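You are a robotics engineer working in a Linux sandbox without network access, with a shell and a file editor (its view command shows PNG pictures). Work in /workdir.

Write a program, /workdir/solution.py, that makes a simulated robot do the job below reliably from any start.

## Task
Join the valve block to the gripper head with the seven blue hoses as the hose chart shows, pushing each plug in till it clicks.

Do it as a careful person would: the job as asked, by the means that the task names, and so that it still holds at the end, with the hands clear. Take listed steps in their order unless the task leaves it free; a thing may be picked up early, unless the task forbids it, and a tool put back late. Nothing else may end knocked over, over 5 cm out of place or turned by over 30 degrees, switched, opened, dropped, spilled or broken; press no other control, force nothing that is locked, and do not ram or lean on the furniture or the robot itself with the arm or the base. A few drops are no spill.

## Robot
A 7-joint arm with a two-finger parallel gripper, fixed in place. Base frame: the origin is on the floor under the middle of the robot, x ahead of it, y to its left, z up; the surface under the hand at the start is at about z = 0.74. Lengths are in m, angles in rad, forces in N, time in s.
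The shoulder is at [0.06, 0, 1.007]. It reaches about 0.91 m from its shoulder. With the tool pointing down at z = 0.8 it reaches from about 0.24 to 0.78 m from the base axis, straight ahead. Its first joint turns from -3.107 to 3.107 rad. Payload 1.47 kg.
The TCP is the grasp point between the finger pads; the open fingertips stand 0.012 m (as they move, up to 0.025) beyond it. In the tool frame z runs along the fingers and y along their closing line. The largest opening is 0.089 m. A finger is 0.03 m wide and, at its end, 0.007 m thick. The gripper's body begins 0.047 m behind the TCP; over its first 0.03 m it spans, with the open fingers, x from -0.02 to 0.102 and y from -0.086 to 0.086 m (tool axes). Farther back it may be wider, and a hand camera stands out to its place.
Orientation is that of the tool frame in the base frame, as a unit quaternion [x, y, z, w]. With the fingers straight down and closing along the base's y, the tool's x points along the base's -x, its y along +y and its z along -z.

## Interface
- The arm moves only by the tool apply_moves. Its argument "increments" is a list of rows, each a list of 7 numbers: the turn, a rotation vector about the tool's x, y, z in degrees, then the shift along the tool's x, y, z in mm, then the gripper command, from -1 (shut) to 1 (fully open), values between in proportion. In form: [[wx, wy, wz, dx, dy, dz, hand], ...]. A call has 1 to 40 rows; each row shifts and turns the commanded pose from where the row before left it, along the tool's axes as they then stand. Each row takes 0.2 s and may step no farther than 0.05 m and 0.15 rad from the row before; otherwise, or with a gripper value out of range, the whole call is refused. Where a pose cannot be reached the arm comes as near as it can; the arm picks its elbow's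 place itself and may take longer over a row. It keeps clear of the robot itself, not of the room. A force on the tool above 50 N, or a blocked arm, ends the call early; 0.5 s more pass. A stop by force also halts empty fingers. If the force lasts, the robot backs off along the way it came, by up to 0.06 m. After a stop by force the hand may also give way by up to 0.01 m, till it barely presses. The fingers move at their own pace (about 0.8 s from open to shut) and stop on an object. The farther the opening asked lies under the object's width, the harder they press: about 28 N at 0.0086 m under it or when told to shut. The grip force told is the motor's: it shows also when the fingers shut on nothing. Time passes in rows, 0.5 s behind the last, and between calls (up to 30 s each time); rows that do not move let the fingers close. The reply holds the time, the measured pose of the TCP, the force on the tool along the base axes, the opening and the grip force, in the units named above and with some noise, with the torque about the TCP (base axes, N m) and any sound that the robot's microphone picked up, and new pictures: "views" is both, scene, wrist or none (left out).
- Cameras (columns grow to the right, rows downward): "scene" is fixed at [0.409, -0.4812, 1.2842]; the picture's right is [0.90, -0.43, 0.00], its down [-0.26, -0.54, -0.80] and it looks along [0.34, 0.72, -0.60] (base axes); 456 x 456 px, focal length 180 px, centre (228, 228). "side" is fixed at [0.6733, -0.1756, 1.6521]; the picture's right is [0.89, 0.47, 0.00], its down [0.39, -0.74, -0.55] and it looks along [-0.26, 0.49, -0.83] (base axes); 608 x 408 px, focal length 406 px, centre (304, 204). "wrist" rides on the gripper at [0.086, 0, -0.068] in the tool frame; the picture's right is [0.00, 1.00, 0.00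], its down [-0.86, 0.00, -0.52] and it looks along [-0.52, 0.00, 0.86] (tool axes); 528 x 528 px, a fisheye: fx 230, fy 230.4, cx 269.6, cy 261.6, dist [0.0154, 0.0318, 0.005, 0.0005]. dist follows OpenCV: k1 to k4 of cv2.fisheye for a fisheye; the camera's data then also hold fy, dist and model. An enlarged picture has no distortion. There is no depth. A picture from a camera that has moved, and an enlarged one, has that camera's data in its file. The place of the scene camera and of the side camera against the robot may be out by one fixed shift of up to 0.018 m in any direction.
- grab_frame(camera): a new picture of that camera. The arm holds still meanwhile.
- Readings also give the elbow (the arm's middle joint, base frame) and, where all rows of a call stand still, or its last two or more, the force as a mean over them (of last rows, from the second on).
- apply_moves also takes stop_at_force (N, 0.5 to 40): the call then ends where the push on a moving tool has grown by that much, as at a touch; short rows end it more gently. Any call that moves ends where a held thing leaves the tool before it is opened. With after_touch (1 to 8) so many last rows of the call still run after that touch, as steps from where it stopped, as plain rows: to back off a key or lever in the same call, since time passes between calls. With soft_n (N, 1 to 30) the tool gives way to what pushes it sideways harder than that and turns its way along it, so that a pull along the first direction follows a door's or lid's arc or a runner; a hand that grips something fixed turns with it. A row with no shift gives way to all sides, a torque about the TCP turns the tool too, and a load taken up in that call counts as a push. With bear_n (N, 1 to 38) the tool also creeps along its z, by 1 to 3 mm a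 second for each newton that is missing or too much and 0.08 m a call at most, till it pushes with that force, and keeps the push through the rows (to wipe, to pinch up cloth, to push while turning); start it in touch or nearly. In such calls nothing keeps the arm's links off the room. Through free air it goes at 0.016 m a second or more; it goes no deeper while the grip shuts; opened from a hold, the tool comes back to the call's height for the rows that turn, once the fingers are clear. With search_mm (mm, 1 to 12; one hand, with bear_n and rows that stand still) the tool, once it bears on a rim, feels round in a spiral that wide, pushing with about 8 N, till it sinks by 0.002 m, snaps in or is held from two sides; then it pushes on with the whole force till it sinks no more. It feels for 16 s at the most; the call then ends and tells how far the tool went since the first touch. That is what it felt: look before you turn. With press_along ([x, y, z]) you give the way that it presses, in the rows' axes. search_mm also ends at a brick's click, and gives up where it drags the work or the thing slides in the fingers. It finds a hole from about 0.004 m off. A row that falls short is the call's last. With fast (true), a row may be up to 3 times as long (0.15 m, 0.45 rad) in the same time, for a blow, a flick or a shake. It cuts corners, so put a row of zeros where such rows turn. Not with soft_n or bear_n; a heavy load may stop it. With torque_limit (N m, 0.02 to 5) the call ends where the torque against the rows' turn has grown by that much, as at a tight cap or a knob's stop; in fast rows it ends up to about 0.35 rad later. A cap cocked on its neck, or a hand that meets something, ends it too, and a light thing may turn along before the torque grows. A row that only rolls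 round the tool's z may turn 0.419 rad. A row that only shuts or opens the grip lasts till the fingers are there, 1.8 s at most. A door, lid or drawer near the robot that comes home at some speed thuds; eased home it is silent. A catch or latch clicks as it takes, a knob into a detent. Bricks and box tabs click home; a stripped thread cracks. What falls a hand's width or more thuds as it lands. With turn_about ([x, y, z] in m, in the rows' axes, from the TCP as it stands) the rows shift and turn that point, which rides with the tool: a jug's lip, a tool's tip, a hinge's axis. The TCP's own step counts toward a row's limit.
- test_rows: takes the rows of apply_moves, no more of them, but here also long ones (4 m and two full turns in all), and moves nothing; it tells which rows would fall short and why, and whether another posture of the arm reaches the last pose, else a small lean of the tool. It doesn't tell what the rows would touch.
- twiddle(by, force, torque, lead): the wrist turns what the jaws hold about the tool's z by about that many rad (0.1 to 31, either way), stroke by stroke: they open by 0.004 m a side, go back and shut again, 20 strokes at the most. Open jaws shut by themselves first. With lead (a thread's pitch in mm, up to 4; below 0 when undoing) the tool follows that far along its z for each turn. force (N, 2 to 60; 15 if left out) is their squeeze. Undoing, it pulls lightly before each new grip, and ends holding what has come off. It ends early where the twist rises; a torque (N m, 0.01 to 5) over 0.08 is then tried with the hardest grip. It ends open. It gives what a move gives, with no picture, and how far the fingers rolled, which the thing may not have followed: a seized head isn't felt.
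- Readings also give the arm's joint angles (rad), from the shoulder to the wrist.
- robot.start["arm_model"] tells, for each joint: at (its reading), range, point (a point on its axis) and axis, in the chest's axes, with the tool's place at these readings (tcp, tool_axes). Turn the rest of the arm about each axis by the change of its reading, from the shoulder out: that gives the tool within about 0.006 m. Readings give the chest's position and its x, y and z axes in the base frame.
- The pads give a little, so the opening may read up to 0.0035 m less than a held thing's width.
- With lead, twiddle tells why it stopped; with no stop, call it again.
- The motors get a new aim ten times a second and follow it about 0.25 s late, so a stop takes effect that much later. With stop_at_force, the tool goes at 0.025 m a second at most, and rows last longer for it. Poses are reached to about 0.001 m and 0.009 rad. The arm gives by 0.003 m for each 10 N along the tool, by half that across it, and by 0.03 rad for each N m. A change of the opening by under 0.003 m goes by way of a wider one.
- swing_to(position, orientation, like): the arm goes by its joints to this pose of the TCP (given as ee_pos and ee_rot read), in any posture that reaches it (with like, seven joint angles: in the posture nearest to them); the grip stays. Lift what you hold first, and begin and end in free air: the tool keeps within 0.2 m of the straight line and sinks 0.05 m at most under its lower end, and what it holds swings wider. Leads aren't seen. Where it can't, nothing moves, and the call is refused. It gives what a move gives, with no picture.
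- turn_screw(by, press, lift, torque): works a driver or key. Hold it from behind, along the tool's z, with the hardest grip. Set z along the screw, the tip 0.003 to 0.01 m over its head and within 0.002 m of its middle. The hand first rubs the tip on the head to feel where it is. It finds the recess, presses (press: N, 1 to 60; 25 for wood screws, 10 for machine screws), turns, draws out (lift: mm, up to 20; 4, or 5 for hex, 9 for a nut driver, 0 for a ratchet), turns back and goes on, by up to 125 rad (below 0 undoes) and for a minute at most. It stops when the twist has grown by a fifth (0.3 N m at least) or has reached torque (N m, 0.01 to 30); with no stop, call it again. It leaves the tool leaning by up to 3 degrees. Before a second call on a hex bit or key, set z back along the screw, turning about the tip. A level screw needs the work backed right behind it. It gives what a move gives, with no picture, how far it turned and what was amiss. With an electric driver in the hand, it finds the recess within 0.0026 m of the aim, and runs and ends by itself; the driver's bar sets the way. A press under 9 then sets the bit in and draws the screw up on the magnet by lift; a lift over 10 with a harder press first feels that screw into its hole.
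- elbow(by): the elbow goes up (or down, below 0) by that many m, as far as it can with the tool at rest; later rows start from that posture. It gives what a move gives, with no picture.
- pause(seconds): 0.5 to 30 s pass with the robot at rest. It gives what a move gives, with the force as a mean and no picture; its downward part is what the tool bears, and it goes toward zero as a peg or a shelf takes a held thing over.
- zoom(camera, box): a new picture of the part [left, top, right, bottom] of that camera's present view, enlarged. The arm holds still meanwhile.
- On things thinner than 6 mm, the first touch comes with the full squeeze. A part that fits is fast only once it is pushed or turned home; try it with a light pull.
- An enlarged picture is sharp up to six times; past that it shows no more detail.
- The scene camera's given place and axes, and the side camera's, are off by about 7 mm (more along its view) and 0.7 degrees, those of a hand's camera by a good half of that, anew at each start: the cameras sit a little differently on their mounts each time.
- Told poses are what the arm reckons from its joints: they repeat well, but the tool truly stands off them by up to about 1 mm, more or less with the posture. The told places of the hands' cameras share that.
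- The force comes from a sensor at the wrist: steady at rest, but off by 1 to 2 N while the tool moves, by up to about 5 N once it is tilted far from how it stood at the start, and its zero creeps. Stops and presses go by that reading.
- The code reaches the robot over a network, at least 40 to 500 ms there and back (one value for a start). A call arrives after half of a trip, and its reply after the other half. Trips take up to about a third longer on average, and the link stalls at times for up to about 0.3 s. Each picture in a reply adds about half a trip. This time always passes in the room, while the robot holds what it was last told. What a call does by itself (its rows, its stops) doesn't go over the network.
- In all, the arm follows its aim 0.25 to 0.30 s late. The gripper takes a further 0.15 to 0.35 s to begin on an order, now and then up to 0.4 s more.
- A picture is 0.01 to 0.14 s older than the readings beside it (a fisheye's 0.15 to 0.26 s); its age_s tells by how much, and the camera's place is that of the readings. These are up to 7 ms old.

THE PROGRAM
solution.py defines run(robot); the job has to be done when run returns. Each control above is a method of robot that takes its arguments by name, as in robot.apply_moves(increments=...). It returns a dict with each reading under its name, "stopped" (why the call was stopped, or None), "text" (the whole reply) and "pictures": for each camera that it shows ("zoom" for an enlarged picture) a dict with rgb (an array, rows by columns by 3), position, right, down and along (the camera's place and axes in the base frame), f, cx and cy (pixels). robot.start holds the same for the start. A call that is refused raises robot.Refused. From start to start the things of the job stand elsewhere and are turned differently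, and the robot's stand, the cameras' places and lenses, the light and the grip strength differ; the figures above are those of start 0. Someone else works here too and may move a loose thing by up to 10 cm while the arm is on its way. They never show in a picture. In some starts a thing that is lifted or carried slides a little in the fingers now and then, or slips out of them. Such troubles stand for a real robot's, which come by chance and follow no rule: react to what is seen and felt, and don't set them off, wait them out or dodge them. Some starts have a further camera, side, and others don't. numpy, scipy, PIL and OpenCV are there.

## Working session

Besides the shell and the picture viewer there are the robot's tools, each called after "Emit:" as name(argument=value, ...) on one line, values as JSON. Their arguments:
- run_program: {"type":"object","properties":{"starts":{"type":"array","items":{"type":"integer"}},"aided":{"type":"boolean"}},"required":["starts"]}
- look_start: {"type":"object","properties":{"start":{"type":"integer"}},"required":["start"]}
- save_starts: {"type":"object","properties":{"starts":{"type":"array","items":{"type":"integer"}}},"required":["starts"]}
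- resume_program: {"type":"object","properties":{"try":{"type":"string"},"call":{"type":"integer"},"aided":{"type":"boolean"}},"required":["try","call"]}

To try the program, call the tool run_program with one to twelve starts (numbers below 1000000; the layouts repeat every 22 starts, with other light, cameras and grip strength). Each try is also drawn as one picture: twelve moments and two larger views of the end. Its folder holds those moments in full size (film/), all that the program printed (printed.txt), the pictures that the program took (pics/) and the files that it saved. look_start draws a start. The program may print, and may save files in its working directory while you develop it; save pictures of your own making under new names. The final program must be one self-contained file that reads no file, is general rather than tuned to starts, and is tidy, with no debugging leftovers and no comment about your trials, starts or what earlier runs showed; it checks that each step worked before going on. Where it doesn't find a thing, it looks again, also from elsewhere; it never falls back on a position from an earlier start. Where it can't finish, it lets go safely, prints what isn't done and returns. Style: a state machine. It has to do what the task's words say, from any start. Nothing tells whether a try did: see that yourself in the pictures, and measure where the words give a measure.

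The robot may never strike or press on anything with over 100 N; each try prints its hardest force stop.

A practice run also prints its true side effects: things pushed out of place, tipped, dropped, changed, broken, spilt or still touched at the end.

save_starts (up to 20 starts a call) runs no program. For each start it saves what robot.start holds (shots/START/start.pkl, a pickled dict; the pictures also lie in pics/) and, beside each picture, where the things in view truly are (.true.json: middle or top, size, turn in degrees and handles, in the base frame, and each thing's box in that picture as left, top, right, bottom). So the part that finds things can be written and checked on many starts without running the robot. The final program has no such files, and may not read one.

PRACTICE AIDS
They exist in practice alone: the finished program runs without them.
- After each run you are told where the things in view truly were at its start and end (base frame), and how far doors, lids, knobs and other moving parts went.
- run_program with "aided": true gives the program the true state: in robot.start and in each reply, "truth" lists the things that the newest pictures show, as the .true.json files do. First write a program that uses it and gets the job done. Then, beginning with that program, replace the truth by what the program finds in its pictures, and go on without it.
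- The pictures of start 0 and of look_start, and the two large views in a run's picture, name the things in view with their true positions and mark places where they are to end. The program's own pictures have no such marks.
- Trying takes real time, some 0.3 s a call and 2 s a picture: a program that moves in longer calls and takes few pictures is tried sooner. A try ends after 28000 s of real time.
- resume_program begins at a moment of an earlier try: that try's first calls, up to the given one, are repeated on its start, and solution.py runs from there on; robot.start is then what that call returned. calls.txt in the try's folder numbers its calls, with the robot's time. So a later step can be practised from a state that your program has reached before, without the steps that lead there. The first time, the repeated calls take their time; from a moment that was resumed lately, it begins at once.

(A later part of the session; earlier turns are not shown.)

```bash
cd /workdir && cat src/p9_job.py
```

```text
# --------------------------------------------------------------------------- the job

SAFE_Z = TABLE_Z + 0.12           # with the TCP this high, the hand's body clears the blocks
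VIEWPOINTS = [(0.0, 0.2), (0.08, 0.16), (-0.08, 0.16), (0.0, 0.12)]
MOST_LOOKS = 24                   # for one port
MOST_SETBACKS = 80                # in the whole job
BAD_PICTURE = (ValueError, IndexError, QhullError)    # what a fit raises when nothing shows
ON_RIM = 0.0105                   # a plug farther from home than this has not entered the bore
ORDER = [(VALVES, k) for k in reversed(range(PORTS))] + [(HEAD, k) for k in range(PORTS)]


def reachable(pose):
    """The pose, drawn toward the shoulder if the arm cannot stretch that far."""
    return pose.moved(min(0.0, 1.2 * (pose.spare_reach() - 0.003)) * heading(bearing(pose.p)))


def camera_pose(eye, yaw, tilt):
    """The pose that puts the camera there, or a little farther out where that is cramped."""
    radius = np.linalg.norm((eye - SHOULDER)[:2])
    if abs(wrap(yaw - bearing(eye))) < 1.2:
        eye = eye + max(0.0, 0.39 - radius) * heading(bearing(eye))
    return Pose.placing(CAMERA_AT, eye, tool_axes(yaw, np.radians(tilt)))


def port_name(port):
    return "ABCDEFG"[port[1]] if port[0] == HEAD else str(port[1] + 1)


class Job:
    """The state machine.  Each state is a method that returns the next one."""

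    def __init__(self, robot):
        self.robot = robot
        self.arm = Arm(robot)
        self.bench = self.labels = self.chart = None
        self.table, self.plugs = None, []
        self.fast = set()                 # the ports whose plugs clicked and held a pull
        self.port = self.wanted = None    # the port to fill next, and the plug for it
        self.plug = self.clutter = None   # the plug that is handled, and what lies around it
        self.grip = self.held = None      # how it is taken, and its pose in the tool frame
        self.tried = []                   # the grips tried since a port was last filled
        self.looks = 0                    # and the looks taken since then

    # ----- finding the blocks and the chart

    def find_blocks(self):
        arm = self.arm
        rough = find_hose_bundle(arm.first_view)
        way = bearing(rough.centre if rough else arm.pose.p)
        for turn, out in zip((0.0, 0.5, -0.5, 1.0, -1.0, 1.6, -1.6), itertools.cycle((0.06, 0.12, 0.0))):
            eye = at_height(SHOULDER + 0.42 * heading(way + turn), TABLE_Z + 0.48)
            arm.swing(camera_pose(eye, way + turn, 15))
            arm.rest()
            rough = find_hose_bundle(arm.picture())
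            if rough is None:
                continue
            arm.move(camera_pose(rough.spot(0, out, TABLE_Z + 0.46), rough.yaw, 20), settle=1)
            views = [arm.zoom(patch(rough.spot(right, -0.15, TABLE_Z + PORT_HEIGHT), rough.right,
                                    rough.inward, 0.19, 0.15)) for right in (-0.34, 0, 0.34)]
            blocks = find_port_rows(views, rough)
            if len(blocks) == 2 and self.measure(blocks):
                return self.study_chart
        raise GiveUp("the valve block and the gripper head were not found")

    def measure(self, blocks):
        """Places the ports exactly, from the front and with the hand turned round."""
        arm, sightings, self.labels = self.arm, [], []

        def sight(block):
            views = [arm.zoom(patch(block.centre + 0.012 * UP + right * block.right, block.right,
                                    UP, 0.08, 0.032)) for right in (-0.065, 0.065)]
            found = [(view, block, find_nuts(view, block)) for view in views]
            sightings.extend(sighting for sighting in found if sighting[2])
            return views

        fronts = []
        for block in blocks:
            arm.move(camera_pose(block.spot(0, 0.16, TABLE_Z + 0.25), block.yaw, 20), settle=1)
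            fronts.append(sight(block))
        arm.set_opening(0.014)
        for block, turn in zip(blocks[::-1], (-2.2, 2.2)):
            eye = block.spot(0, 0.17, TABLE_Z + 0.26)
            twist = np.clip(wrap(block.yaw - bearing(eye)) + turn, -2.5, 2.5)
            arm.swing(camera_pose(eye, bearing(eye) + twist, 5))
            arm.rest()
            sight(block)
        counts = [sum(len(nuts) for _, seen, nuts in sightings if seen is block) for block in blocks]
        if min(counts) < PORTS or calibrate(arm.mount, blocks, sightings) > 0.001:
            arm.mount[:] = 0
            return False
        self.bench = Bench(*blocks)
        self.labels = [port_labels(views, block) for views, block in zip(fronts, blocks)]
        log('mount', arm.mount, counts, 'shoulder', self.bench.local(SHOULDER))  #DBG
        return True

    def study_chart(self):
        arm, bench = self.arm, self.bench
        grid = chart_grid(bench)
        for right, out in ((0, 0.07), (-0.12, 0.03), (0.12, 0.03), (0, 0.12)):
            arm.swing(camera_pose(bench.spot(right, out, TABLE_Z + 0.51), bench.yaw, 50))
            arm.rest()
            wide = arm.zoom(patch(bench.spot(right, -0.25, TABLE_Z + 0.21), bench.right, UP, 0.33, 0.05))
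            cells = [middle + side * half for middle, half in find_dashes(wide, grid) for side in (-6, 6)]
            if cells:
                self.chart = (read_chart(arm.zoom(grid.points(cells)), grid, self.labels)
                              or read_chart(wide, grid, self.labels))
            if self.chart:
                print("Chart:", ", ".join(f"{port_name((VALVES, valve))}-{port_name((HEAD, head))}"
                                          for valve, head in enumerate(self.chart)))
                return self.look
        raise GiveUp("the hose chart could not be read")

    # ----- looking and choosing

    def look(self):
        """Maps the table from above; each further look for the same port is from elsewhere."""
        arm, bench = self.arm, self.bench
        if self.looks >= MOST_LOOKS:
            raise GiveUp("no try helped any more")
        right, out = VIEWPOINTS[self.looks % len(VIEWPOINTS)]
        self.looks += 1
        self.rise()
        pose = camera_pose(bench.spot(right, out, TABLE_Z + 0.51), bench.yaw, 15)
        self.travel(pose)
        if arm.elbow_aside():
            arm.swing(pose)
        arm.rest()
        checkpoint(self)  #DBG
        views = [arm.zoom(patch(bench.spot(right, out, TABLE_Z), bench.right, bench.inward, half, 0.1))
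                 for right, half in ((-0.39, 0.15), (-0.122, 0.128), (0.122, 0.128), (0.39, 0.15))
                 for out in (0.07, 0.26)]
        self.table = TableMap(views, Grid.around(bench.spot(0, 0.16, TABLE_Z + 0.003), bench.right,
                                                 -bench.inward, 1.1, 0.44, 0.0005))
        dump('over', bench=bench, views=views, chart=self.chart)  #DBG
        self.plugs = read_table(self.table, bench, self.chart, self.fast, self.plugs)
        report(self)  #DBG
        return self.choose

    def choose(self):
        bench = self.bench
        self.fast &= bench.filled
        self.port = next((port for port in ORDER if port not in self.fast), None)
        if self.port is None:
            return self.finish
        if self.port in bench.filled:
            self.wanted = self.plug = next(plug for plug in self.plugs if plug.port == self.port)
            self.clutter = Clutter(self.plugs, self.plug)
            return self.take_in_port
        self.wanted = plug = self.next_for_valves() if self.port[0] == VALVES else self.next_for_head()
        log('WANT', port_name(self.port), plug and bench.local(plug.centre), plug and plug.sure)  #DBG
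        for other in self.at_risk():
            if len(self.tried) < 10 and (state := self.plan_shift(other)):
                return state
        if plug is None:
            return self.look
        doubtful = self.port[0] == HEAD and plug.sure < 0.6 * UNLIKELY * (1 - (self.looks / 20) ** 2)
        if doubtful and self.looks < 3:
            return self.look
        clutter = Clutter(self.plugs, plug)
        grip = None if doubtful else self.best(seating_grips(bench, clutter, plug, self.port))
        if grip is None or grip.cost > 1.3 + 0.4 * len(self.tried):
            neighbours = [] if grip else self.in_the_way(plug)
            for other in [plug] + neighbours if len(self.tried) % 4 < 3 else neighbours + [plug]:
                if state := self.plan_shift(other):
                    return state
        if grip is None:
            return self.look
        self.plug, self.clutter, self.grip = plug, clutter, grip
        return self.take

    def next_for_valves(self):
        """The left end of a loose hose: one that is easy to take, whose hose will lie well, and
        that leaves the others time to be taken before hoses come to lie over them."""
        bench = self.bench
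        mouth = bench.plug_before(self.port).centre

        def effort(plug):
            grip = self.best(seating_grips(bench, Clutter(self.plugs, plug), plug, self.port))
            rights = sorted(bench.local(other.centre)[0] for other in left if other is not plug)[::-1]
            buried = sum(max(0.0, right + turn * PORT_PITCH + 0.06 - bench.right_of(self.port))
                         for turn, right in enumerate(rights))
            return (min(grip.cost if grip else 3, 3) + 3 * (plug.sure < 0.5 * UNLIKELY) + 120 * buried
                    - 12 * math.dist(plug.hose[-1], mouth))

        free = [plug for plug in self.plugs if plug.port is None
                and not (plug.mate and plug.mate.port and plug.mate.port[0] == VALVES)]
        half_done = [plug for plug in free if plug.mate and plug.mate.port]
        for plug in half_done:
            if plug.mate.port == (HEAD, self.chart[self.port[1]]):
                return plug
        free = [plug for plug in free if plug not in half_done]
        left = [plug for plug in free if (plug.hose[-1] - plug.centre) @ bench.right > 0]
        return min(left or free, key=effort, default=None)

    def next_for_head(self):
        """The free end of the hose that the chart names."""
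        valve = (VALVES, self.chart.index(self.port[1]))
        plug = next(plug for plug in self.plugs if plug.port == valve).mate
        return plug if plug and plug.port is None else None

    def at_risk(self):
        """The plugs to move before the port is filled: first those that may go over the table's
        edge, then those that its hose would shut in; each time the outermost first."""
        bench = self.bench
        mouth = bench.right_of(self.port)

        def shut_in(plug):
            right, out, _ = bench.local(plug.centre)
            if plug is not self.wanted and bench.under_hoses(plug.centre, [self.port]):
                return True
            return (out < 0.06 and 0 < right / mouth < 1 + 0.12 / abs(mouth)
                    and not seating_grips(bench, Clutter([plug], plug), plug, self.port))

        loose = sorted((plug for plug in self.plugs if plug.port is None),
                       key=lambda plug: -bench.local(plug.centre)[1] - overhang(bench, plug)[1])
        return ([plug for plug in loose if bench.at_brink(plug) and (plug.hidden or plug is not self.wanted)]
                + [plug for plug in loose if shut_in(plug)])

    def in_the_way(self, plug):
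        """The loose plugs whose bodies or hoses come close to this one, the closest first."""
        def distance(other):
            line = np.vstack([other.at(np.array([PLUG_TIP, 0])), other.hose[:len(other.hose) * 2 // 3]])
            return np.linalg.norm((line - plug.at(GRIP_ALONG))[:, :2], axis=1).min()

        return sorted((other for other in self.plugs
                       if other is not plug and other.port is None and distance(other) < 0.035),
                      key=distance)

    def best(self, grips):
        """The cheapest grip; those that were tried to no avail count as dearer."""
        for grip in grips:
            grip.cost += sum(0.7 * (math.dist(grip.pose.p, old.pose.p) < 0.012)
                             * (1 + (abs(grip.pose.axes - old.pose.axes).max() < 0.06))
                             for old in self.tried)
        return min(grips, key=lambda grip: grip.cost, default=None)

    def plan_shift(self, plug):
        """The state that brings this plug to a better place, or None."""
        clutter = Clutter(self.plugs, plug)
        ways = [(self.best(grips(self.bench, clutter, plug)), state) for grips, state in (
            (shifting_grips, self.shift_by_plug), (hose_grips, self.shift_by_hose), (rakes, self.rake))]
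        log('shift', self.bench.local(plug.centre), [(s.__name__, g and round(g.cost, 2)) for g, s in ways])  #DBG
        ways = [way for way in ways if way[0]]
        if not ways:
            return None
        self.plug, self.clutter = plug, clutter
        self.grip, state = min(ways, key=lambda way: way[0].cost)
        return state

    # ----- moving

    def travel(self, pose):
        """Goes to the pose through free air."""
        arm = self.arm
        if not arm.move(*turning_path(arm.pose, pose)) or math.dist(arm.pose.p, pose.p) > 0.01:
            log('travel fell short', pose.p, pose.spare_reach())  #DBG
            self.rise()
            arm.swing(reachable(Pose(at_height(pose.p, max(pose.p[2], SAFE_Z + 0.08)), pose.axes)))
            arm.move(pose)

    def rise(self):
        """Goes up till the whole hand but the fingers is above the blocks."""
        arm = self.arm
        for _ in range(3):
            if arm.pose.p[2] < SAFE_Z:
                arm.move(reachable(Pose(at_height(arm.pose.p, SAFE_Z + 0.01), arm.pose.axes)))

    def hover(self, pose):
        """Comes down to the pose from above."""
        self.travel(reachable(Pose(at_height(pose.p, SAFE_Z + 0.01), pose.axes)))
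        self.arm.move(pose, settle=2)
        if math.dist(self.arm.pose.p, pose.p) > 0.004:
            raise Trouble("the arm does not get there")

    def lead(self, held, goal, lift, **options):
        """Carries a plug that is held so to the goal: up, across and down, as low and as straight
        as the blocks allow, and without tugging at the hose's other plug."""
        arm, bench, mate = self.arm, self.bench, self.plug.mate
        hose = HOSE_LENGTH - 0.03 - held.p @ held.axes[:, 0]

        def slack(pose):
            if mate and mate.port:
                away = pose.p - mate.at(-0.06)
                most = np.sqrt(max(hose ** 2 - away[2] ** 2, 0.05 ** 2))
                pose = pose.moved(min(0.0, most - np.linalg.norm(away[:2])) * unit(at_height(away, 0)))
            return reachable(pose)

        def route(z, detour):
            up, over = (slack(Pose(at_height(pose.p, z), pose.axes)) for pose in (arm.pose, goal))
            away = up.moved(-detour * bench.inward)
            return [slack(pose) for pose in (up, *[away] * (detour > 0), *turning_path(away, over, 6), goal)]

        def shortfall(path):
            return sum(max(0.0, 0.005 - bench.clearance(pose, round(arm.width, 3))) ** 2
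< truncated lines 295-371 >
...rip, in_hand(arm.pose, grip.plug)
        self.check_width()

    def check_width(self):
        if not -0.0025 < self.arm.width - self.grip.width < 0.0015:
            raise Trouble("the plug is not between the fingers")

    def check_hand(self):
        """Looks how the plug sits in the fingers, in case it has slid."""
        arm = self.arm
        self.check_width()
        axis = arm.pose.axes @ unit(self.held.axes[:, 0] * [1, 0, 1])
        guess = Plug(arm.pose.to_room(self.held.p * [1, 0, 1]), yaw_of(axis), np.arcsin(axis[2]))
        views = [arm.zoom(guess.box(0.009))]
        doubt = (0.004, 0.001, 0.002, 0.02, 0.1)
        seen, share = locate_plug(views, [replace(guess, pitch=guess.pitch + turn)
                                          for turn in (0, 0.12, -0.12)], doubt)
        if share < 0.6:
            slid = [replace(guess, centre=guess.at(along), pitch=guess.pitch + turn)
                    for along in (-0.007, 0, 0.007) for turn in (0, 0.25, -0.25, 0.5, -0.5)]
            seen, share = locate_plug(views, [seen] + slid, doubt)
        near, near_share = fit_plug(views, guess, doubt, (0.0012, 0.0008, 0.0005, 0.0005))
        if near_share > share - 0.04:
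            seen, share = near, near_share
        log('in hand', share, arm.width, guess.frame.to_local(seen.centre), np.degrees([seen.yaw - guess.yaw, seen.pitch - guess.pitch]))  #DBG
        dump('hand', view=views[0], guess=guess, pose=arm.pose, seen=seen)  #DBG
        if share < 0.4:
            raise Trouble("the plug does not sit well in the fingers")
        # One picture tells well only what has moved across its line of sight.
        across = np.cross(seen.at(PLUG_TIP) - guess.at(PLUG_TIP), unit(guess.at(PLUG_TIP) - views[0].pose.p))
        self.held = in_hand(arm.pose, seen if np.linalg.norm(across) > 0.0018 else guess)

    def take(self):
        seen, clutter = self.close_look()
        grip = self.best_now(seating_grips(self.bench, clutter, seen, self.port))
        if grip is None or grip.cost > self.grip.cost + 0.7 + 0.3 * len(self.tried):
            return self.move_plug(seen, clutter)
        self.close_on(grip)
        return self.carry

    @staticmethod
    def best_now(grips):
        return min(grips, key=lambda grip: grip.cost, default=None)

    # ----- making room

    def shift_by_plug(self):
        return self.move_plug(*self.close_look())

    def move_plug(self, seen, clutter):
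        grip = self.best_now(shifting_grips(self.bench, clutter, seen))
        if grip is None:
            raise Trouble("there is no room for the fingers")
        self.close_on(grip)
        return self.lay_down

    def shift_by_hose(self):
        arm, grip = self.arm, self.grip
        self.tried.append(grip)
        arm.set_opening(grip.opening)
        self.hover(grip.pose.moved(0.03 * UP))
        self.set_down(grip.pose.moved(hose_offset(arm, grip.pose)))
        arm.grip(0)
        if not 0.0015 < arm.width < 0.0055:
            raise Trouble("the hose is not between the fingers")
        self.held = in_hand(arm.pose, grip.plug)
        return self.lay_down

    def rake(self):
        """Draws a hose away from the block with the shut fingers."""
        arm, bench, pose = self.arm, self.bench, self.grip.pose
        self.tried.append(self.grip)
        arm.set_opening(0)
        self.hover(pose.moved(0.02 * UP - 0.06 * pose.axes[:, 2]))
        arm.move(pose.moved(0.02 * UP - 0.008 * pose.axes[:, 2]), stop_at_force=8)
        arm.move(pose.moved(0.02 * UP), stop_at_force=3)
        self.set_down(pose)
        stroke = 0.085 - bench.local(arm.pose.to_room([0, 0, FINGERTIP]))[1]
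        arm.move(Pose(arm.pose.p - stroke * bench.inward, pose.axes), stop_at_force=8)
        arm.move(arm.pose.moved(0.004 * bench.inward + 0.02 * UP))
        return self.look

    def lay_down(self):
        """Lays what the fingers hold in a free place on the table, the plug first."""
        arm, bench, held = self.arm, self.bench, self.held
        self.held = None
        opening = round(arm.width + 0.008, 3)
        ports = bench.filled if self.plug is self.wanted else bench.filled | {self.port}
        place = resting_place(bench, self.clutter, self.plug, held, arm.pose.twist(), ports,
                              [grip.plug.centre for grip in self.tried])
        goal = carrying(held, place) if place else self.grip.pose
        log('lay down', place and bench.local(place.centre), place and np.degrees(wrap(place.yaw - bench.yaw)), abs(held.p[0]))  #DBG
        goal = goal.moved(max(0.0005, 0.002 - over_table(goal, opening)) * UP)
        free = abs(held.p[0])
        droop = free ** 3 / (free ** 2 + 0.0105)
        landing = goal.moved(max(0.0, free - 0.09) * unit(at_height(goal.axes @ held.p, 0)) + droop * UP)
        self.lead(held, landing.moved(0.015 * UP), 0.015, stop_at_force=7)
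        arm.move(goal.moved(0.015 * UP), step=0.02)
        arm.move(goal, stop_at_force=4)
        arm.grip(opening)
        if place:
            self.plug.centre, self.plug.yaw = place.centre, place.yaw
        return self.look

    # ----- plugging in

    def before_port(self, out):
        pose = self.bench.seating(self.port, self.held, slack=0.003)
        if pose is None:
            raise Trouble("the plug cannot be pushed home as it is held")
        return pose.moved((SEATED - out) * self.bench.blocks[self.port[0]].inward)

    def depth(self):
        """How far the held plug still is from being home."""
        return self.bench.blocks[self.port[0]].local(self.arm.pose.to_room(self.held.p))[1] - SEATED

    def carry(self):
        arm = self.arm
        backward = -0.015 * at_height(arm.pose.axes[:, 0], 0)
        if self.bench.allows(arm.pose.moved(backward), RELEASE_OPENING, 0.001):
            arm.move(arm.pose.moved(backward + 0.01 * UP))
        self.lead(self.held, self.before_port(0.075), 0.035)
        return self.insert

    def insert(self):
        arm = self.arm
        for force in (16, 20, 24):
            self.check_hand()
            arm.move(self.before_port(0.036), step=0.03)
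            arm.move(self.before_port(0.027))
            arm.clicked = False
            if self.push_home(force):
                return self.release
            self.draw_out()
        raise Trouble(f"the plug did not click into port {port_name(self.port)}")

    def push_home(self, force):
        """Feels the plug into the bore and pushes it home, rocking it if it jams.  Tells whether
        it clicked and then held a light pull."""
        arm, inward = self.arm, self.bench.blocks[self.port[0]].inward
        arm.press(force * inward, arm.still_rows(3), search_mm=5)
        self.dbg('search')  #DBG
        for angle in (0.0, 0.08, -0.08, 0.15, -0.12, 0.0):
            self.rock(force * inward, 0.0 if arm.clicked else angle)
            caught = arm.clicked
            if not caught and self.depth() > ON_RIM:
                break
            # A side load binds the plug, and the catch takes a little before it is right home.
            give = np.clip(0.0003 * (arm.force - (arm.force @ inward) * inward), -0.002, 0.002)
            arm.press((force + 1) * inward, arm.rows([arm.pose.moved(give)], 0.01, 0.02) + arm.still_rows(6))
            self.dbg('give')  #DBG
            if caught:
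                break
        arm.press(2 * inward, arm.still_rows(3))
        self.dbg('ease')  #DBG
        if not arm.clicked:
            return False
        home = self.depth()
        arm.press(-3 * inward, arm.still_rows(3))
        self.dbg('pull')  #DBG
        return self.depth() < home + 0.002

    def rock(self, push, angle):
        """Bears on the plug while the hand tilts about its nipple and back."""
        arm = self.arm
        nipple = self.held.to_room([BODY_FRONT + 0.007, 0, 0])
        rocked = Pose.placing(nipple, arm.pose.to_room(nipple),
                              turned(angle * np.cross(unit(push), UP)) @ arm.pose.axes)
        if angle >= 0 or self.bench.clearance(rocked, 2 * PLUG_RADIUS) > 0:
            arm.press(push, arm.rows([rocked, arm.pose], 0.01, 0.02) + arm.still_rows(4))
            self.dbg('rock%.2f' % angle)  #DBG

    def dbg(self, what):  #DBG
        f = self.bench.plug_before(self.port).frame  #DBG
        log('pressed', what, self.arm.clicked, 1000 * f.to_local(self.arm.pose.to_room(self.held.p)), 'F', self.arm.force @ f.axes)  #DBG
    def draw_out(self):
        arm = self.arm
        arm.move(arm.pose.moved((self.depth() - 0.025) * self.bench.inward), step=0.005)
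        self.check_width()
        arm.move(self.before_port(0.075), step=0.02, settle=1)

    def take_in_port(self):
        """Takes hold of a plug that was left in its port untried, and pushes it home."""
        arm, bench = self.arm, self.bench
        bench.filled.remove(self.port)
        held = usual_hold(min(seating_tilts(bench, self.port)))
        pose = bench.seating(self.port, held)
        pose = pose.moved(min(0.0, (self.plug.centre - pose.to_room(held.p)) @ bench.inward) * bench.inward)
        arm.set_opening(RELEASE_OPENING)
        self.hover(pose.moved(-0.03 * pose.axes[:, 2] - 0.006 * bench.inward))
        self.close_on(Grip(pose, RELEASE_OPENING, 0.0, replace(self.plug, centre=pose.to_room(held.p)),
                           2 * PLUG_RADIUS))
        if self.push_home(18):
            return self.release
        self.draw_out()
        self.plug.port = None
        return self.insert

    def release(self):
        arm, bench = self.arm, self.bench
        self.fast.add(self.port)
        seated = bench.plug_before(self.port)
        self.plug.centre, self.plug.yaw = seated.centre, seated.yaw
        self.held, self.tried, self.looks = None, [], 0
        arm.grip(RELEASE_OPENING)
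        arm.move(arm.pose.moved(-0.03 * arm.pose.axes[:, 2] - 0.006 * bench.inward), step=0.02)
        return self.look

    # ----- trouble and the end

    def recover(self):
        """Empties the hand and starts from a fresh look."""
        arm = self.arm
        if self.chart is None:
            return self.find_blocks
        if self.held is not None and arm.hand == -1 and arm.width > 0.0115 and self.height() > 0.01:
            return self.lay_down
        self.let_go()
        return self.look

    def height(self):
        return over_table(self.arm.pose, 2 * PLUG_RADIUS)

    def let_go(self):
        """Lowers whatever is held till it rests, and opens the fingers."""
        arm = self.arm
        self.held = None
        if arm.hand == -1 and arm.width > 0.0015:
            if self.height() > 0.01:
                arm.move(arm.pose.moved((0.005 - self.height()) * UP), stop_at_force=3)
            arm.grip(arm.width + 0.008)
        if arm.pose.p[2] < SAFE_Z and self.bench.local(arm.pose.p)[1] < 0.1:
            arm.move(arm.pose.moved(0.02 * UP - 0.005 * self.bench.inward))

    def finish(self):
        """Checks every hose against the chart."""
        joined = {plug.port: plug.mate and plug.mate.port for plug in self.plugs}
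        wrong = [valve for valve, head in enumerate(self.chart) if joined[VALVES, valve] != (HEAD, head)]
        if not wrong:
            print("All seven hoses are joined as the chart shows; every plug held a light pull.")
            return None
        if self.looks < len(VIEWPOINTS):
            return self.look
        raise GiveUp("these valves' hoses could not be traced to the ports that the chart shows: "
                     + ", ".join(port_name((VALVES, valve)) for valve in wrong))

    def give_up(self, why):
        print("Not done:", why)
        print("Ports without a fast plug:",
              ", ".join(port_name(port) for port in ORDER if port not in self.fast) or "none")
        self.let_go()
        self.rise()


def hose_offset(arm, pose):
    """Looks down between the fingers: how far the hose lies to the side of where it should."""
    middle = at_height(pose.p, TABLE_Z + 0.004)
    grid = Grid.around(middle, pose.axes[:, 1], pose.axes[:, 0], 0.02, 0.024, 0.0002)
    image, _ = arm.zoom(patch(middle, grid.right, grid.down, 0.025, 0.025)).warp(grid)
    blue = blueness(image).mean(axis=0)
    asides = grid.offsets()[0][0]
    score = ndimage.gaussian_filter1d(blue - blue.min(), 6) * np.exp(-0.5 * (asides / 0.006) ** 2)
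    log('hose offset', asides[np.argmax(score)], score.max())  #DBG
    if score.max() < 0.08:
        raise Trouble("the hose is not where it was")
    return asides[np.argmax(score)] * grid.right


def plug_in_port(table, bench, port):
    """The plug that shows in this port, as far out as it stands."""
    guesses = [bench.plug_before(port, SEATED + proud) for proud in (0.0, 0.005, 0.01)]
    return locate_plug([table.best_view(guesses[0].centre)], guesses, (0.004, 0.001, 0.0001, 0.02, 0.001))[0]


def read_table(table, bench, chart, fast, earlier):
    """All plugs, seated and loose, with their hoses."""
    bench.edge = bench.local(table.edge)[1]
    seated = [bench.plug_before(port) if port in fast else plug_in_port(table, bench, port) for port in ORDER
              if max(table.shows(bench.plug_before(port, SEATED + proud)) for proud in (0.0, 0.008))
              > (0.55 if port in fast else 0.78)]
    bench.filled = {plug.port for plug in seated}
    collars = [table.cells(plug.at(PLUG_TAIL)) for plug in seated]
    loose = [plug for plug in table.plugs()
             if all(math.dist(table.cells(plug.at(PLUG_TAIL)), collar) * table.grid.step > 0.008
                    for collar in collars)
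             and bench.local(plug.at(PLUG_TAIL))[1] < bench.edge
             and (bench.local(plug.at(PLUG_TAIL))[1] > 0 or abs(bench.local(plug.centre)[0]) > 0.38)]
    plugs = (seated + loose)[:2 * PORTS]
    log('plugs', len(seated), len(loose), [p.dbg for p in loose[-2:]])  #DBG
    if len(plugs) < PORTS:
        raise Trouble("the hoses do not show")
    # Finished hoses were traced before they were plugged in; only the last check leaves that aside.
    joins = [{(VALVES, valve), (HEAD, head)} for valve, head in enumerate(chart)] if loose else []
    finished = np.array([[{a.port, b.port} in joins for a in plugs] for b in plugs])
    trace_hoses(table, plugs, remembered_costs(plugs, earlier) - 0.5 * UNLIKELY * finished)
    return plugs + hanging_ends(table, plugs)


def run(robot):
    LIVE[0] = True  #DBG
    job = Job(robot)
    state, setbacks = job.find_blocks, 0
    state = resume(job) or state  #DBG
    while state:
        log('STATE', state.__name__)  #DBG
        try:
            state = state()
        except (Trouble, robot.Refused, *BAD_PICTURE) as trouble:
            print("Trying anew:", trouble)
            log('TROUBLE', trouble, '' if isinstance(trouble, Trouble) else __import__('traceback').format_exc())  #DBG
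            setbacks += 1
            state = job.recover if setbacks < MOST_SETBACKS else job.give_up("too many steps went wrong")
        except GiveUp as why:
            state = job.give_up(why)
```

```bash
cd /workdir && sed -n 905,1045p runs/027_start997/log.txt | cut -c1-210
```

```text
 1213 pressed ease True [ 1.4741  0.4553 -0.1199] F [-4.1331  1.1689  0.33  ]
 1215    . 782.6000 [ 0.5558 -0.3751  0.8092] F [ 3.64 -3.7  -4.13] w 0.0140 [-0.9  0.7  0.3  1.6 -0.2  0.8 -0.5]   
 1215 pressed pull True [ 1.4163  0.4553 -0.1459] F [3.6301 3.7097 4.13  ]
 1215 STATE release
 1216    . 784.5000 [ 0.5558 -0.3751  0.8092] F [ 0.29 -0.16  0.18] w 0.0208 [-0.9  0.7  0.3  1.6 -0.2  0.8 -0.5]   
 1217    . 785.5000 [ 0.5461 -0.3728  0.8404] F [ 0.3  0.  -0.2] w 0.0208 [-0.9  0.6  0.3  1.7 -0.2  0.8 -0.6]   
 1217 STATE look
 1217    . 786.4000 [ 0.5458 -0.3731  0.8692] F [ 0.2 -0.2 -0.1] w 0.0208 [-0.9  0.5  0.3  1.6 -0.1  0.9 -0.6]   
 1219    . 789.1000 [ 0.3569 -0.1451  1.1638] F [ 0.7 -0.4  0.1] w 0.0208 [-1.  -0.7  0.2  2.1  0.3  1.5 -0.8]   
 1219    . 790.0000 [ 0.3566 -0.1462  1.1639] F [ 0.52 -0.68 -0.08] w 0.0208 [-1.  -0.7  0.2  2.1  0.3  1.5 -0.8]   
 1219 CHECKPOINT t 790.0000
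 1219 DUMP d073_state.pkl
 1228 DUMP d074_over.pkl
 1229 plugs 13 1 [(1.0, 0.81)]
 1229   HOSE 7 E len 0.509 cost 0.0 sure 39.8 alone 26.7
 1229   HOSE 6 (0.375 0.024  -76) len 0.507 cost 0.1 sure 34.7 alone 26.7
 1229   HOSE 5 D len 0.509 cost 0.7 sure 31.8 alone 19.8
 1229   HOSE 4 F len 0.520 cost 1.2 sure 39.5 alone 24.7
 1229   HOSE 3 B len 0.504 cost 2.1 sure 28.3 alone 9.2
 1229   HOSE 2 A len 0.513 cost 0.1 sure 36.6 alone 17.5
 1229   HOSE 1 C len 0.513 cost 2.7 sure 28.3 alone 9.2
 1229 STATE choose
 1229 WANT G [0.3745 0.0244 0.007 ] 34.6517
 1231 shift [0.3745 0.0244 0.007 ] [('shift_by_plug', np.float64(0.2)), ('shift_by_hose', np.float64(3.83)), ('rake', np.float64(1.74))]
 1231 STATE shift_by_plug
 1235    . 799.1000 [ 0.5478 -0.4883  0.8704] F [ 0.7  0.3 -0.1] w 0.0360 [-0.9  0.9  0.2  0.9 -0.2  1.3 -2.5]   
 1236    . 801.4000 [ 0.5495 -0.4886  0.8103] F [ 0.54  0.07 -0.1 ] w 0.0360 [-0.9  1.   0.2  1.  -0.2  1.2 -2.5]   
 1237 hover fit 0.8882 [-0.0015  0.0013  0.0005] [ 0.2559 -1.1911]
 1237 DUMP d075_hover.pkl
 1237 grip 0.0000 0.0260 [0. 0.] 0.0013
 1238    . 803.3000 [ 0.5495 -0.4886  0.8103] F [0.35 0.36 0.16] w 0.0260 [-0.9  1.   0.2  1.  -0.2  1.2 -2.5]   
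 1239    . 805.4000 [ 0.5427 -0.4835  0.8019] F [-0.2  1.2 -0.5] w 0.0260 [-0.9  0.9  0.1  1.2 -0.1  1.  -1.9]   stopped in row 8: the force on the tool passed its limit at 60 N (the 
 1240    . 806.5000 [ 0.5421 -0.4836  0.8038] F [0.3 0.1 0.4] w 0.0260 [-0.9  0.9  0.1  1.2 -0.1  1.  -1.8]   stopped in row 2: the force on the tool changed by as much as was aske
 1240 TROUBLE the fingers did not get round the plug 
 1240 STATE recover
 1241    . 807.5000 [ 0.537  -0.4835  0.824 ] F [ 0.7 -0.1 -0.1] w 0.0260 [-0.9  0.8  0.1  1.2 -0.1  1.  -1.8]   
 1241 STATE look
 1241    . 808.6000 [ 0.5364 -0.4831  0.8695] F [ 0.2  0.5 -0.5] w 0.0260 [-0.9  0.8  0.1  1.2 -0.1  1.1 -1.8]   
 1243    . 811.5000 [ 0.3506 -0.2045  1.1624] F [ 0.8 -0.6  0. ] w 0.0260 [-0.9 -0.5  0.1  2.   0.2  1.5 -0.8]   
 1243    . 812.3000 [ 0.351  -0.2048  1.1616] F [ 0.41 -0.5   0.03] w 0.0260 [-0.9 -0.5  0.1  2.   0.2  1.5 -0.8]   
 1243 CHECKPOINT t 812.3000
 1243 DUMP d076_state.pkl
 1252 DUMP d077_over.pkl
 1253 plugs 13 1 [(0.99, 0.82)]
 1253   HOSE 7 E len 0.511 cost 0.1 sure 39.1 alone 26.0
 1253   HOSE 6 (0.374 0.025  -76) len 0.508 cost 0.1 sure 35.5 alone 26.0
 1253   HOSE 5 D len 0.511 cost 0.2 sure 34.3 alone 22.3
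 1253   HOSE 4 F len 0.521 cost 1.5 sure 38.8 alone 19.7
 1253   HOSE 3 B len 0.506 cost 2.7 sure 27.5 alone 8.4
 1253   HOSE 2 A len 0.514 cost 0.2 sure 44.8 alone 32.8
 1253   HOSE 1 C len 0.515 cost 1.4 sure 27.5 alone 8.4
 1253 STATE choose
 1253 WANT G [0.3745 0.025  0.007 ] 35.4897
 1254 shift [0.3745 0.025  0.007 ] [('shift_by_plug', np.float64(0.54)), ('shift_by_hose', np.float64(3.83)), ('rake', np.float64(1.74))]
 1254 STATE shift_by_plug
 1258    . 821.1000 [ 0.5512 -0.5104  0.8711] F [ 0.  -0.2  0.1] w 0.0360 [-0.9  0.9  0.1  0.9  0.1  1.2  0.5]   
 1259    . 823.3000 [ 0.5505 -0.51    0.8125] F [ 0.13 -0.38 -0.02] w 0.0360 [-0.9  1.   0.1  1.   0.   1.1  0.5]   
 1261 hover fit 0.7516 [-0.0007 -0.0008 -0.0006] [ 0.3288 -0.2139]
 1261 DUMP d078_hover.pkl
 1261 grip 0.0000 0.0260 [0. 0.] 0.0013
 1262    . 825.5000 [ 0.5506 -0.5101  0.8125] F [ 0.02 -0.21  0.31] w 0.0260 [-0.9  1.   0.1  1.   0.   1.1  0.5]   
 1263    . 826.3000 [ 0.5462 -0.4935  0.7868] F [-0.1 -0.5  0.5] w 0.0260 [-0.8  1.   0.1  1.  -0.1  1.1  0.5]   
 1264    . 827.9000 [ 0.5483 -0.4868  0.7651] F [-0.5  0.3  2.4] w 0.0256 [-0.8  1.   0.1  1.1 -0.1  1.1  0.6]   
 1264 TROUBLE the fingers did not get round the plug 
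 1264 STATE recover
 1265    . 829.6000 [ 0.5428 -0.4861  0.783 ] F [ 0.2 -0.1  0.4] w 0.0260 [-0.8  1.   0.1  1.1 -0.   1.1  0.6]   
 1265 STATE look
 1266    . 830.8000 [ 0.5433 -0.4871  0.8709] F [ 0.1 -0.2  0.7] w 0.0260 [-0.8  0.9  0.   1.  -0.   1.3  0.5]   
 1268    . 835.1000 [ 0.3848 -0.0502  1.1634] F [ 0.3 -0.4 -0.1] w 0.0260 [-0.5 -0.7  0.2  2.1  0.2  1.5 -0.4]   
 1269    . 835.9000 [ 0.3848 -0.0501  1.1632] F [ 0.3  -0.45  0.08] w 0.0260 [-0.5 -0.7  0.2  2.1  0.2  1.5 -0.4]   
 1269 CHECKPOINT t 835.9000
 1269 DUMP d079_state.pkl
 1279 DUMP d080_over.pkl
 1280 plugs 13 1 [(0.99, 0.83)]
 1280   HOSE 7 E len 0.510 cost 0.3 sure 33.6 alone 14.5
 1280   HOSE 6 (0.375 0.024  -76) len 0.506 cost 0.1 sure 33.9 alone 23.8
 1280   HOSE 5 D len 0.509 cost 2.8 sure 33.6 alone 14.5
 1280   HOSE 4 F len 0.522 cost 1.0 sure 38.9 alone 18.9
 1280   HOSE 3 B len 0.504 cost 1.0 sure 29.0 alone 9.9
 1280   HOSE 2 A len 0.513 cost 0.1 sure 41.2 alone 22.1
 1280   HOSE 1 C len 0.517 cost 7.6 sure 27.3 alone 9.9
 1280 STATE choose
 1280 WANT G [0.3745 0.0242 0.007 ] 33.9358
 1282 shift [0.3745 0.0242 0.007 ] [('shift_by_plug', np.float64(0.94)), ('shift_by_hose', np.float64(3.83)), ('rake', np.float64(1.74))]
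 1282 STATE shift_by_plug
 1286    . 844.5000 [ 0.5462 -0.4897  0.8701] F [ 0.1  0.1 -0.2] w 0.0360 [-0.8  0.8  0.   1.1  0.1  1.1  0.5]   
 1286    . 846.0000 [ 0.547  -0.4898  0.8145] F [ 0.25 -0.36 -0.05] w 0.0360 [-0.8  0.9  0.   1.2  0.1  1.   0.5]   
 1288 hover fit 0.7633 [-0.0017 -0.0003  0.0001] [0.5146 0.598 ]
 1288 DUMP d081_hover.pkl
 1288 grip 0.0000 0.0260 [0. 0.] 0.0013
 1289    . 847.8000 [ 0.547  -0.4898  0.8148] F [ 0.04 -0.27  0.12] w 0.0260 [-0.8  0.9  0.   1.2  0.1  1.   0.5]   
 1290    . 848.8000 [ 0.5462 -0.4887  0.7837] F [ 0.   0.2 -0.7] w 0.0260 [-0.8  1.  -0.   1.   0.   1.1  0.5]   
 1291    . 850.5000 [ 0.5479 -0.4889  0.7669] F [0.2 0.  0.3] w 0.0260 [-0.8  1.  -0.   1.1  0.   1.1  0.5]   
 1292    . 852.0000 [ 0.5479 -0.4888  0.7669] F [0.11 0.09 0.18] w 0.0140 [-0.8  1.  -0.   1.1  0.   1.1  0.5]   
 1292 STATE lay_down
 1292 lay down [0.3345 0.08   0.007 ] -86.5793 0.0111
 1293 lead 0.0000 8 0.8234
 1310    . 859.8000 [ 0.4953 -0.4486  0.7823] F [ 0.1 -0.2  0. ] w 0.0140 [-0.7  0.7 -0.1  1.5  0.1  0.9  0.7]   
 1313    . 861.4000 [ 0.4951 -0.4477  0.7823] F [ 0.  -0.2  0. ] w 0.0140 [-0.7  0.7 -0.1  1.5  0.1  0.9  0.7]   
 1315    . 862.7000 [ 0.4961 -0.4487  0.7675] F [0.2 0.1 0. ] w 0.0140 [-0.8  0.8 -0.   1.5  0.   0.8  0.7]   
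 1317    . 864.0000 [ 0.496  -0.449   0.7676] F [ 0.18 -0.01  0.32] w 0.0216 [-0.8  0.8 -0.   1.5  0.   0.8  0.7]   
 1317 STATE look
 1319    . 865.4000 [ 0.4958 -0.448   0.8699] F [0.3 0.1 0.2] w 0.0216 [-0.8  0.6 -0.1  1.5  0.   1.1  0.7]   
 1322    . 869.3000 [ 0.3902 -0.1258  1.1605] F [ 0.2 -0.4  0.2] w 0.0216 [-0.5 -0.6  0.   2.1  0.1  1.4 -0.5]   
 1322    . 870.1000 [ 0.3901 -0.1256  1.1607] F [ 0.21 -0.53  0.32] w 0.0216 [-0.5 -0.6  0.   2.1  0.1  1.4 -0.5]   
 1322 CHECKPOINT t 870.1000
 1322 DUMP d082_state.pkl
 1331 DUMP d083_over.pkl
 1331 plugs 13 1 [(1.0, 0.81)]
 1332   HOSE 7 E len 0.510 cost 0.1 sure 25.2 alone 12.1
 1332   HOSE 6 (0.338 0.074  -63) len 0.504 cost 0.5 sure 25.2 alone 12.1
 1332   HOSE 5 D len 0.510 cost 0.1 sure 35.3 alone 22.1
 1332   HOSE 4 F len 0.523 cost 0.9 sure 43.9 alone 28.3
 1332   HOSE 3 B len 0.505 cost 0.4 sure 34.0 alone 14.9
 1332   HOSE 2 A len 0.514 cost 0.2 sure 36.1 alone 16.9
 1332   HOSE 1 C len 0.516 cost 0.5 sure 34.0 alone 14.9
 1332 STATE choose
 1332 WANT G [0.3376 0.0739 0.007 ] 25.1991
 1332 STATE take
 1335    . 877.1000 [ 0.4927 -0.446   0.8704] F [0.5 0.1 0.4] w 0.0356 [-0.7  0.4 -0.1  1.8 -0.1  0.6  0.4]   
 1335    . 878.5000 [ 0.494  -0.4473  0.8144] F [ 0.61 -0.05  0.19] w 0.0356 [-0.7  0.5 -0.1  1.8 -0.1  0.5  0.4]   
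 1336 hover fit 0.8276 [-0.001  -0.0007 -0.0001] [0.2816 1.8798]
 1337 DUMP d084_hover.pkl
 1337 grip 0.7034 0.0260 [16.  0.] 0.0013
 1338    . 881.5000 [ 0.4941 -0.4473  0.8136] F [ 0.43 -0.08  0.36] w 0.0256 [-0.7  0.5 -0.1  1.8 -0.1  0.5  0.4]   
 1339    . 882.4000 [ 0.4918 -0.4479  0.7882] F [ 0.7 -0.2  0.4] w 0.0256 [-0.7  0.6 -0.1  1.9 -0.1  0.4  0.4]   
 1339    . 883.8000 [ 0.4924 -0.4486  0.7694] F [ 0.7 -0.1  0.4] w 0.0256 [-0.7  0.6 -0.1  1.9 -0.1  0.4  0.4]   
 1341    . 885.1000 [ 0.4927 -0.4482  0.7692] F [ 0.28 -0.22  0.45] w 0.0136 [-0.7  0.6 -0.1  1.9 -0.1  0.4  0.4]   
 1341 STATE carry
 1342    . 886.0000 [ 0.4856 -0.4352  0.7787] F [ 0.6 -0.2  0.4] w 0.0136 [-0.7  0.6 -0.1  1.9 -0.1  0.4  0.4]   
 1343 lead 0.0000 8 0.8452
 1355    . 890.5000 [ 0.4828 -0.4154  0.8106] F [ 0.4 -0.8  0. ] w 0.0136 [-1.1  0.5  0.3  1.9  0.1  0.5 -0.9]   
 1355 STATE insert
 1356 in hand 0.8209 0.0136 [-0.0005  0.0001  0.0009] [-0.2784  0.5941]
 1356 DUMP d085_hand.pkl
 1358    . 892.0000 [ 0.5221 -0.4149  0.8095] F [ 0.3 -0.6  0. ] w 0.0136 [-1.   0.6  0.3  1.8  0.1  0.6 -0.9]   
 1360    . 893.1000 [ 0.5312 -0.415   0.8114] F [ 0.4 -0.5  0. ] w 0.0136 [-1.   0.6  0.3  1.8  0.1  0.6 -0.8]   
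 1369    . 897.3000 [ 0.5531 -0.4159  0.8109] F [-6.68  0.1   1.02] w 0.0136 [-0.9  0.7  0.3  1.6  0.   0.7 -0.8] snap [0.0114, -0.0006, 0.0005] stopped in row 3: it sank and bears again, or is held from two si
 1369 pressed search True [1.1916 0.4396 0.365 ] F [-6.6797 -0.1179 -1.02  ]
 1372    . 899.2000 [ 0.5537 -0.4164  0.8106] F [-14.33   4.5    4.18] w 0.0136 [-0.9  0.7  0.2  1.6  0.   0.8 -0.8]   
 1372 pressed rock0.00 True [1.3646 0.7396 0.9386] F [-14.3179  -4.5384  -4.18  ]
```

```bash
cd /workdir && sed -n 292,375p src/p9_job.py
```

```text
        def shortfall(path):
            return sum(max(0.0, 0.005 - bench.clearance(pose, round(arm.width, 3))) ** 2
                       for leg in itertools.pairwise([arm.pose] + path) for pose in turning_path(*leg, 3))

        lowest = max(arm.pose.p[2], goal.p[2])
        path = min((route(z + lift, detour) for detour in (0.0, 0.05)
                    for z in np.linspace(lowest, max(lowest, SAFE_Z), 4)),
                   key=lambda path: max(shortfall(path), 0.003 ** 2))
        log('lead', shortfall(path), len(path), path[0].p[2])  #DBG
        if not arm.move(*path, step=0.03, settle=1, **options):
            raise Trouble("the arm was stopped on its way")

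    def set_down(self, pose):
        """Lowers the fingertips till they touch the table at about this pose, and eases off."""
        arm = self.arm
        arm.move(pose.moved(0.012 * UP), stop_at_force=8)
        for height in (0.0012, 0.0004, -0.0004, -0.0012, -0.002):
            before = arm.force[2]
            if not arm.move(pose.moved(height * UP), stop_at_force=3) or arm.force[2] - before > 1.5:
                break
        log('set down at', over_table(arm.pose, 0.01), arm.force)  #DBG
        if arm.pose.p[2] > pose.p[2] + 0.006:
            raise Trouble("the fingers met something")
        arm.move(Pose(at_height(pose.p, arm.pose.p[2] + 0.0006), pose.axes))

    # ----- taking a plug

    def close_look(self):
        """Hovers over the plug and places it exactly; from two sides, unless it lies flat."""
        arm, plug, grip = self.arm, self.plug, self.grip
        self.tried.append(grip)
        above = grip.pose.moved(0.045 * UP)
        opening = 0.036 if self.bench.allows(above, 0.036) else grip.opening
        arm.set_opening(opening)
        self.hover(above)
        views = [arm.zoom(plug.box(0.018))]
        doubt = (0.005, 0.005, 0.003, 0.2, 0.1)
        seen, share = locate_plug(views, [replace(plug, pitch=pitch) for pitch in (0, 0.13, -0.13)], doubt)
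        if share < 0.65:
            raised = [replace(plug, pitch=pitch,
                              centre=along_sight(self.table.eye, plug.centre, plug.centre[2] + rise))
                      for rise in np.arange(0, 0.031, 0.006) for pitch in (0, 0.2, -0.2, 0.4, -0.4)]
            seen, share = locate_plug(views, [seen] + raised, doubt)
        log('hover fit', share, seen.centre - plug.centre, np.degrees([seen.yaw - plug.yaw, seen.pitch]))  #DBG
        if share < 0.45:
            dump('hover', views=views, plug=plug, seen=seen)  #DBG
            raise Trouble("the plug is not where it was")
        lying, lying_share = locate_plug(views, [plug], (0.005, 0.005, 0.0001, 0.2, 0.001))
        if seen.centre[2] < TABLE_Z + PLUG_RADIUS + 0.0015 and lying_share > share - 0.06:
            seen = replace(lying, pitch=0.0,
                           centre=along_sight(views[0].pose.p, lying.centre, TABLE_Z + PLUG_RADIUS))
        else:
            beside = [above.moved(aside * seen.frame.axes[:, 1] - back * heading(seen.yaw) + 0.015 * UP)
                      for back in (0, 0.04) for aside in (0.055, -0.055)]
            beside = [pose for pose in beside if self.bench.allows(pose, opening, 0.008)]
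            if beside:
                arm.move(max(beside, key=lambda pose: self.bench.local(pose.p)[1]), settle=2)
                views.append(arm.zoom(seen.box(0.018)))
                arm.move(above)
                guesses = [replace(seen, pitch=seen.pitch + turn,
                                   centre=along_sight(views[0].pose.p, seen.centre, seen.centre[2] + rise))
                           for rise in (0, -0.004, 0.004) for turn in (0, 0.12, -0.12)]
                seen, share = locate_plug(views, [lying] + guesses, doubt)
                log('two views', share, seen.centre - plug.centre, np.degrees([seen.yaw - plug.yaw, seen.pitch]), lying_share)  #DBG
        dump('hover', views=views, plug=plug, seen=seen)  #DBG
        flat = along_sight(self.table.eye, seen.centre, plug.centre[2])
        return seen, self.clutter.shifted(flat - plug.centre)

    def close_on(self, grip):
        """Lowers the fingers round the plug and shuts them."""
        arm = self.arm
        log('grip', grip.cost, grip.opening, np.degrees(np.arcsin(grip.pose.axes[2, :2])), over_table(grip.pose, grip.opening))  #DBG
        arm.grip(grip.opening)
        arm.move(grip.pose.moved(0.018 * UP))
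        arm.move(grip.pose, stop_at_force=4)
        if math.dist(arm.pose.p, grip.pose.p) > 0.0025:
            raise Trouble("the fingers did not get round the plug")
        arm.grip(0)
        self.grip, self.held = grip, in_hand(arm.pose, grip.plug)
        self.check_width()

    def check_width(self):
        if not -0.0025 < self.arm.width - self.grip.width < 0.0015:
```

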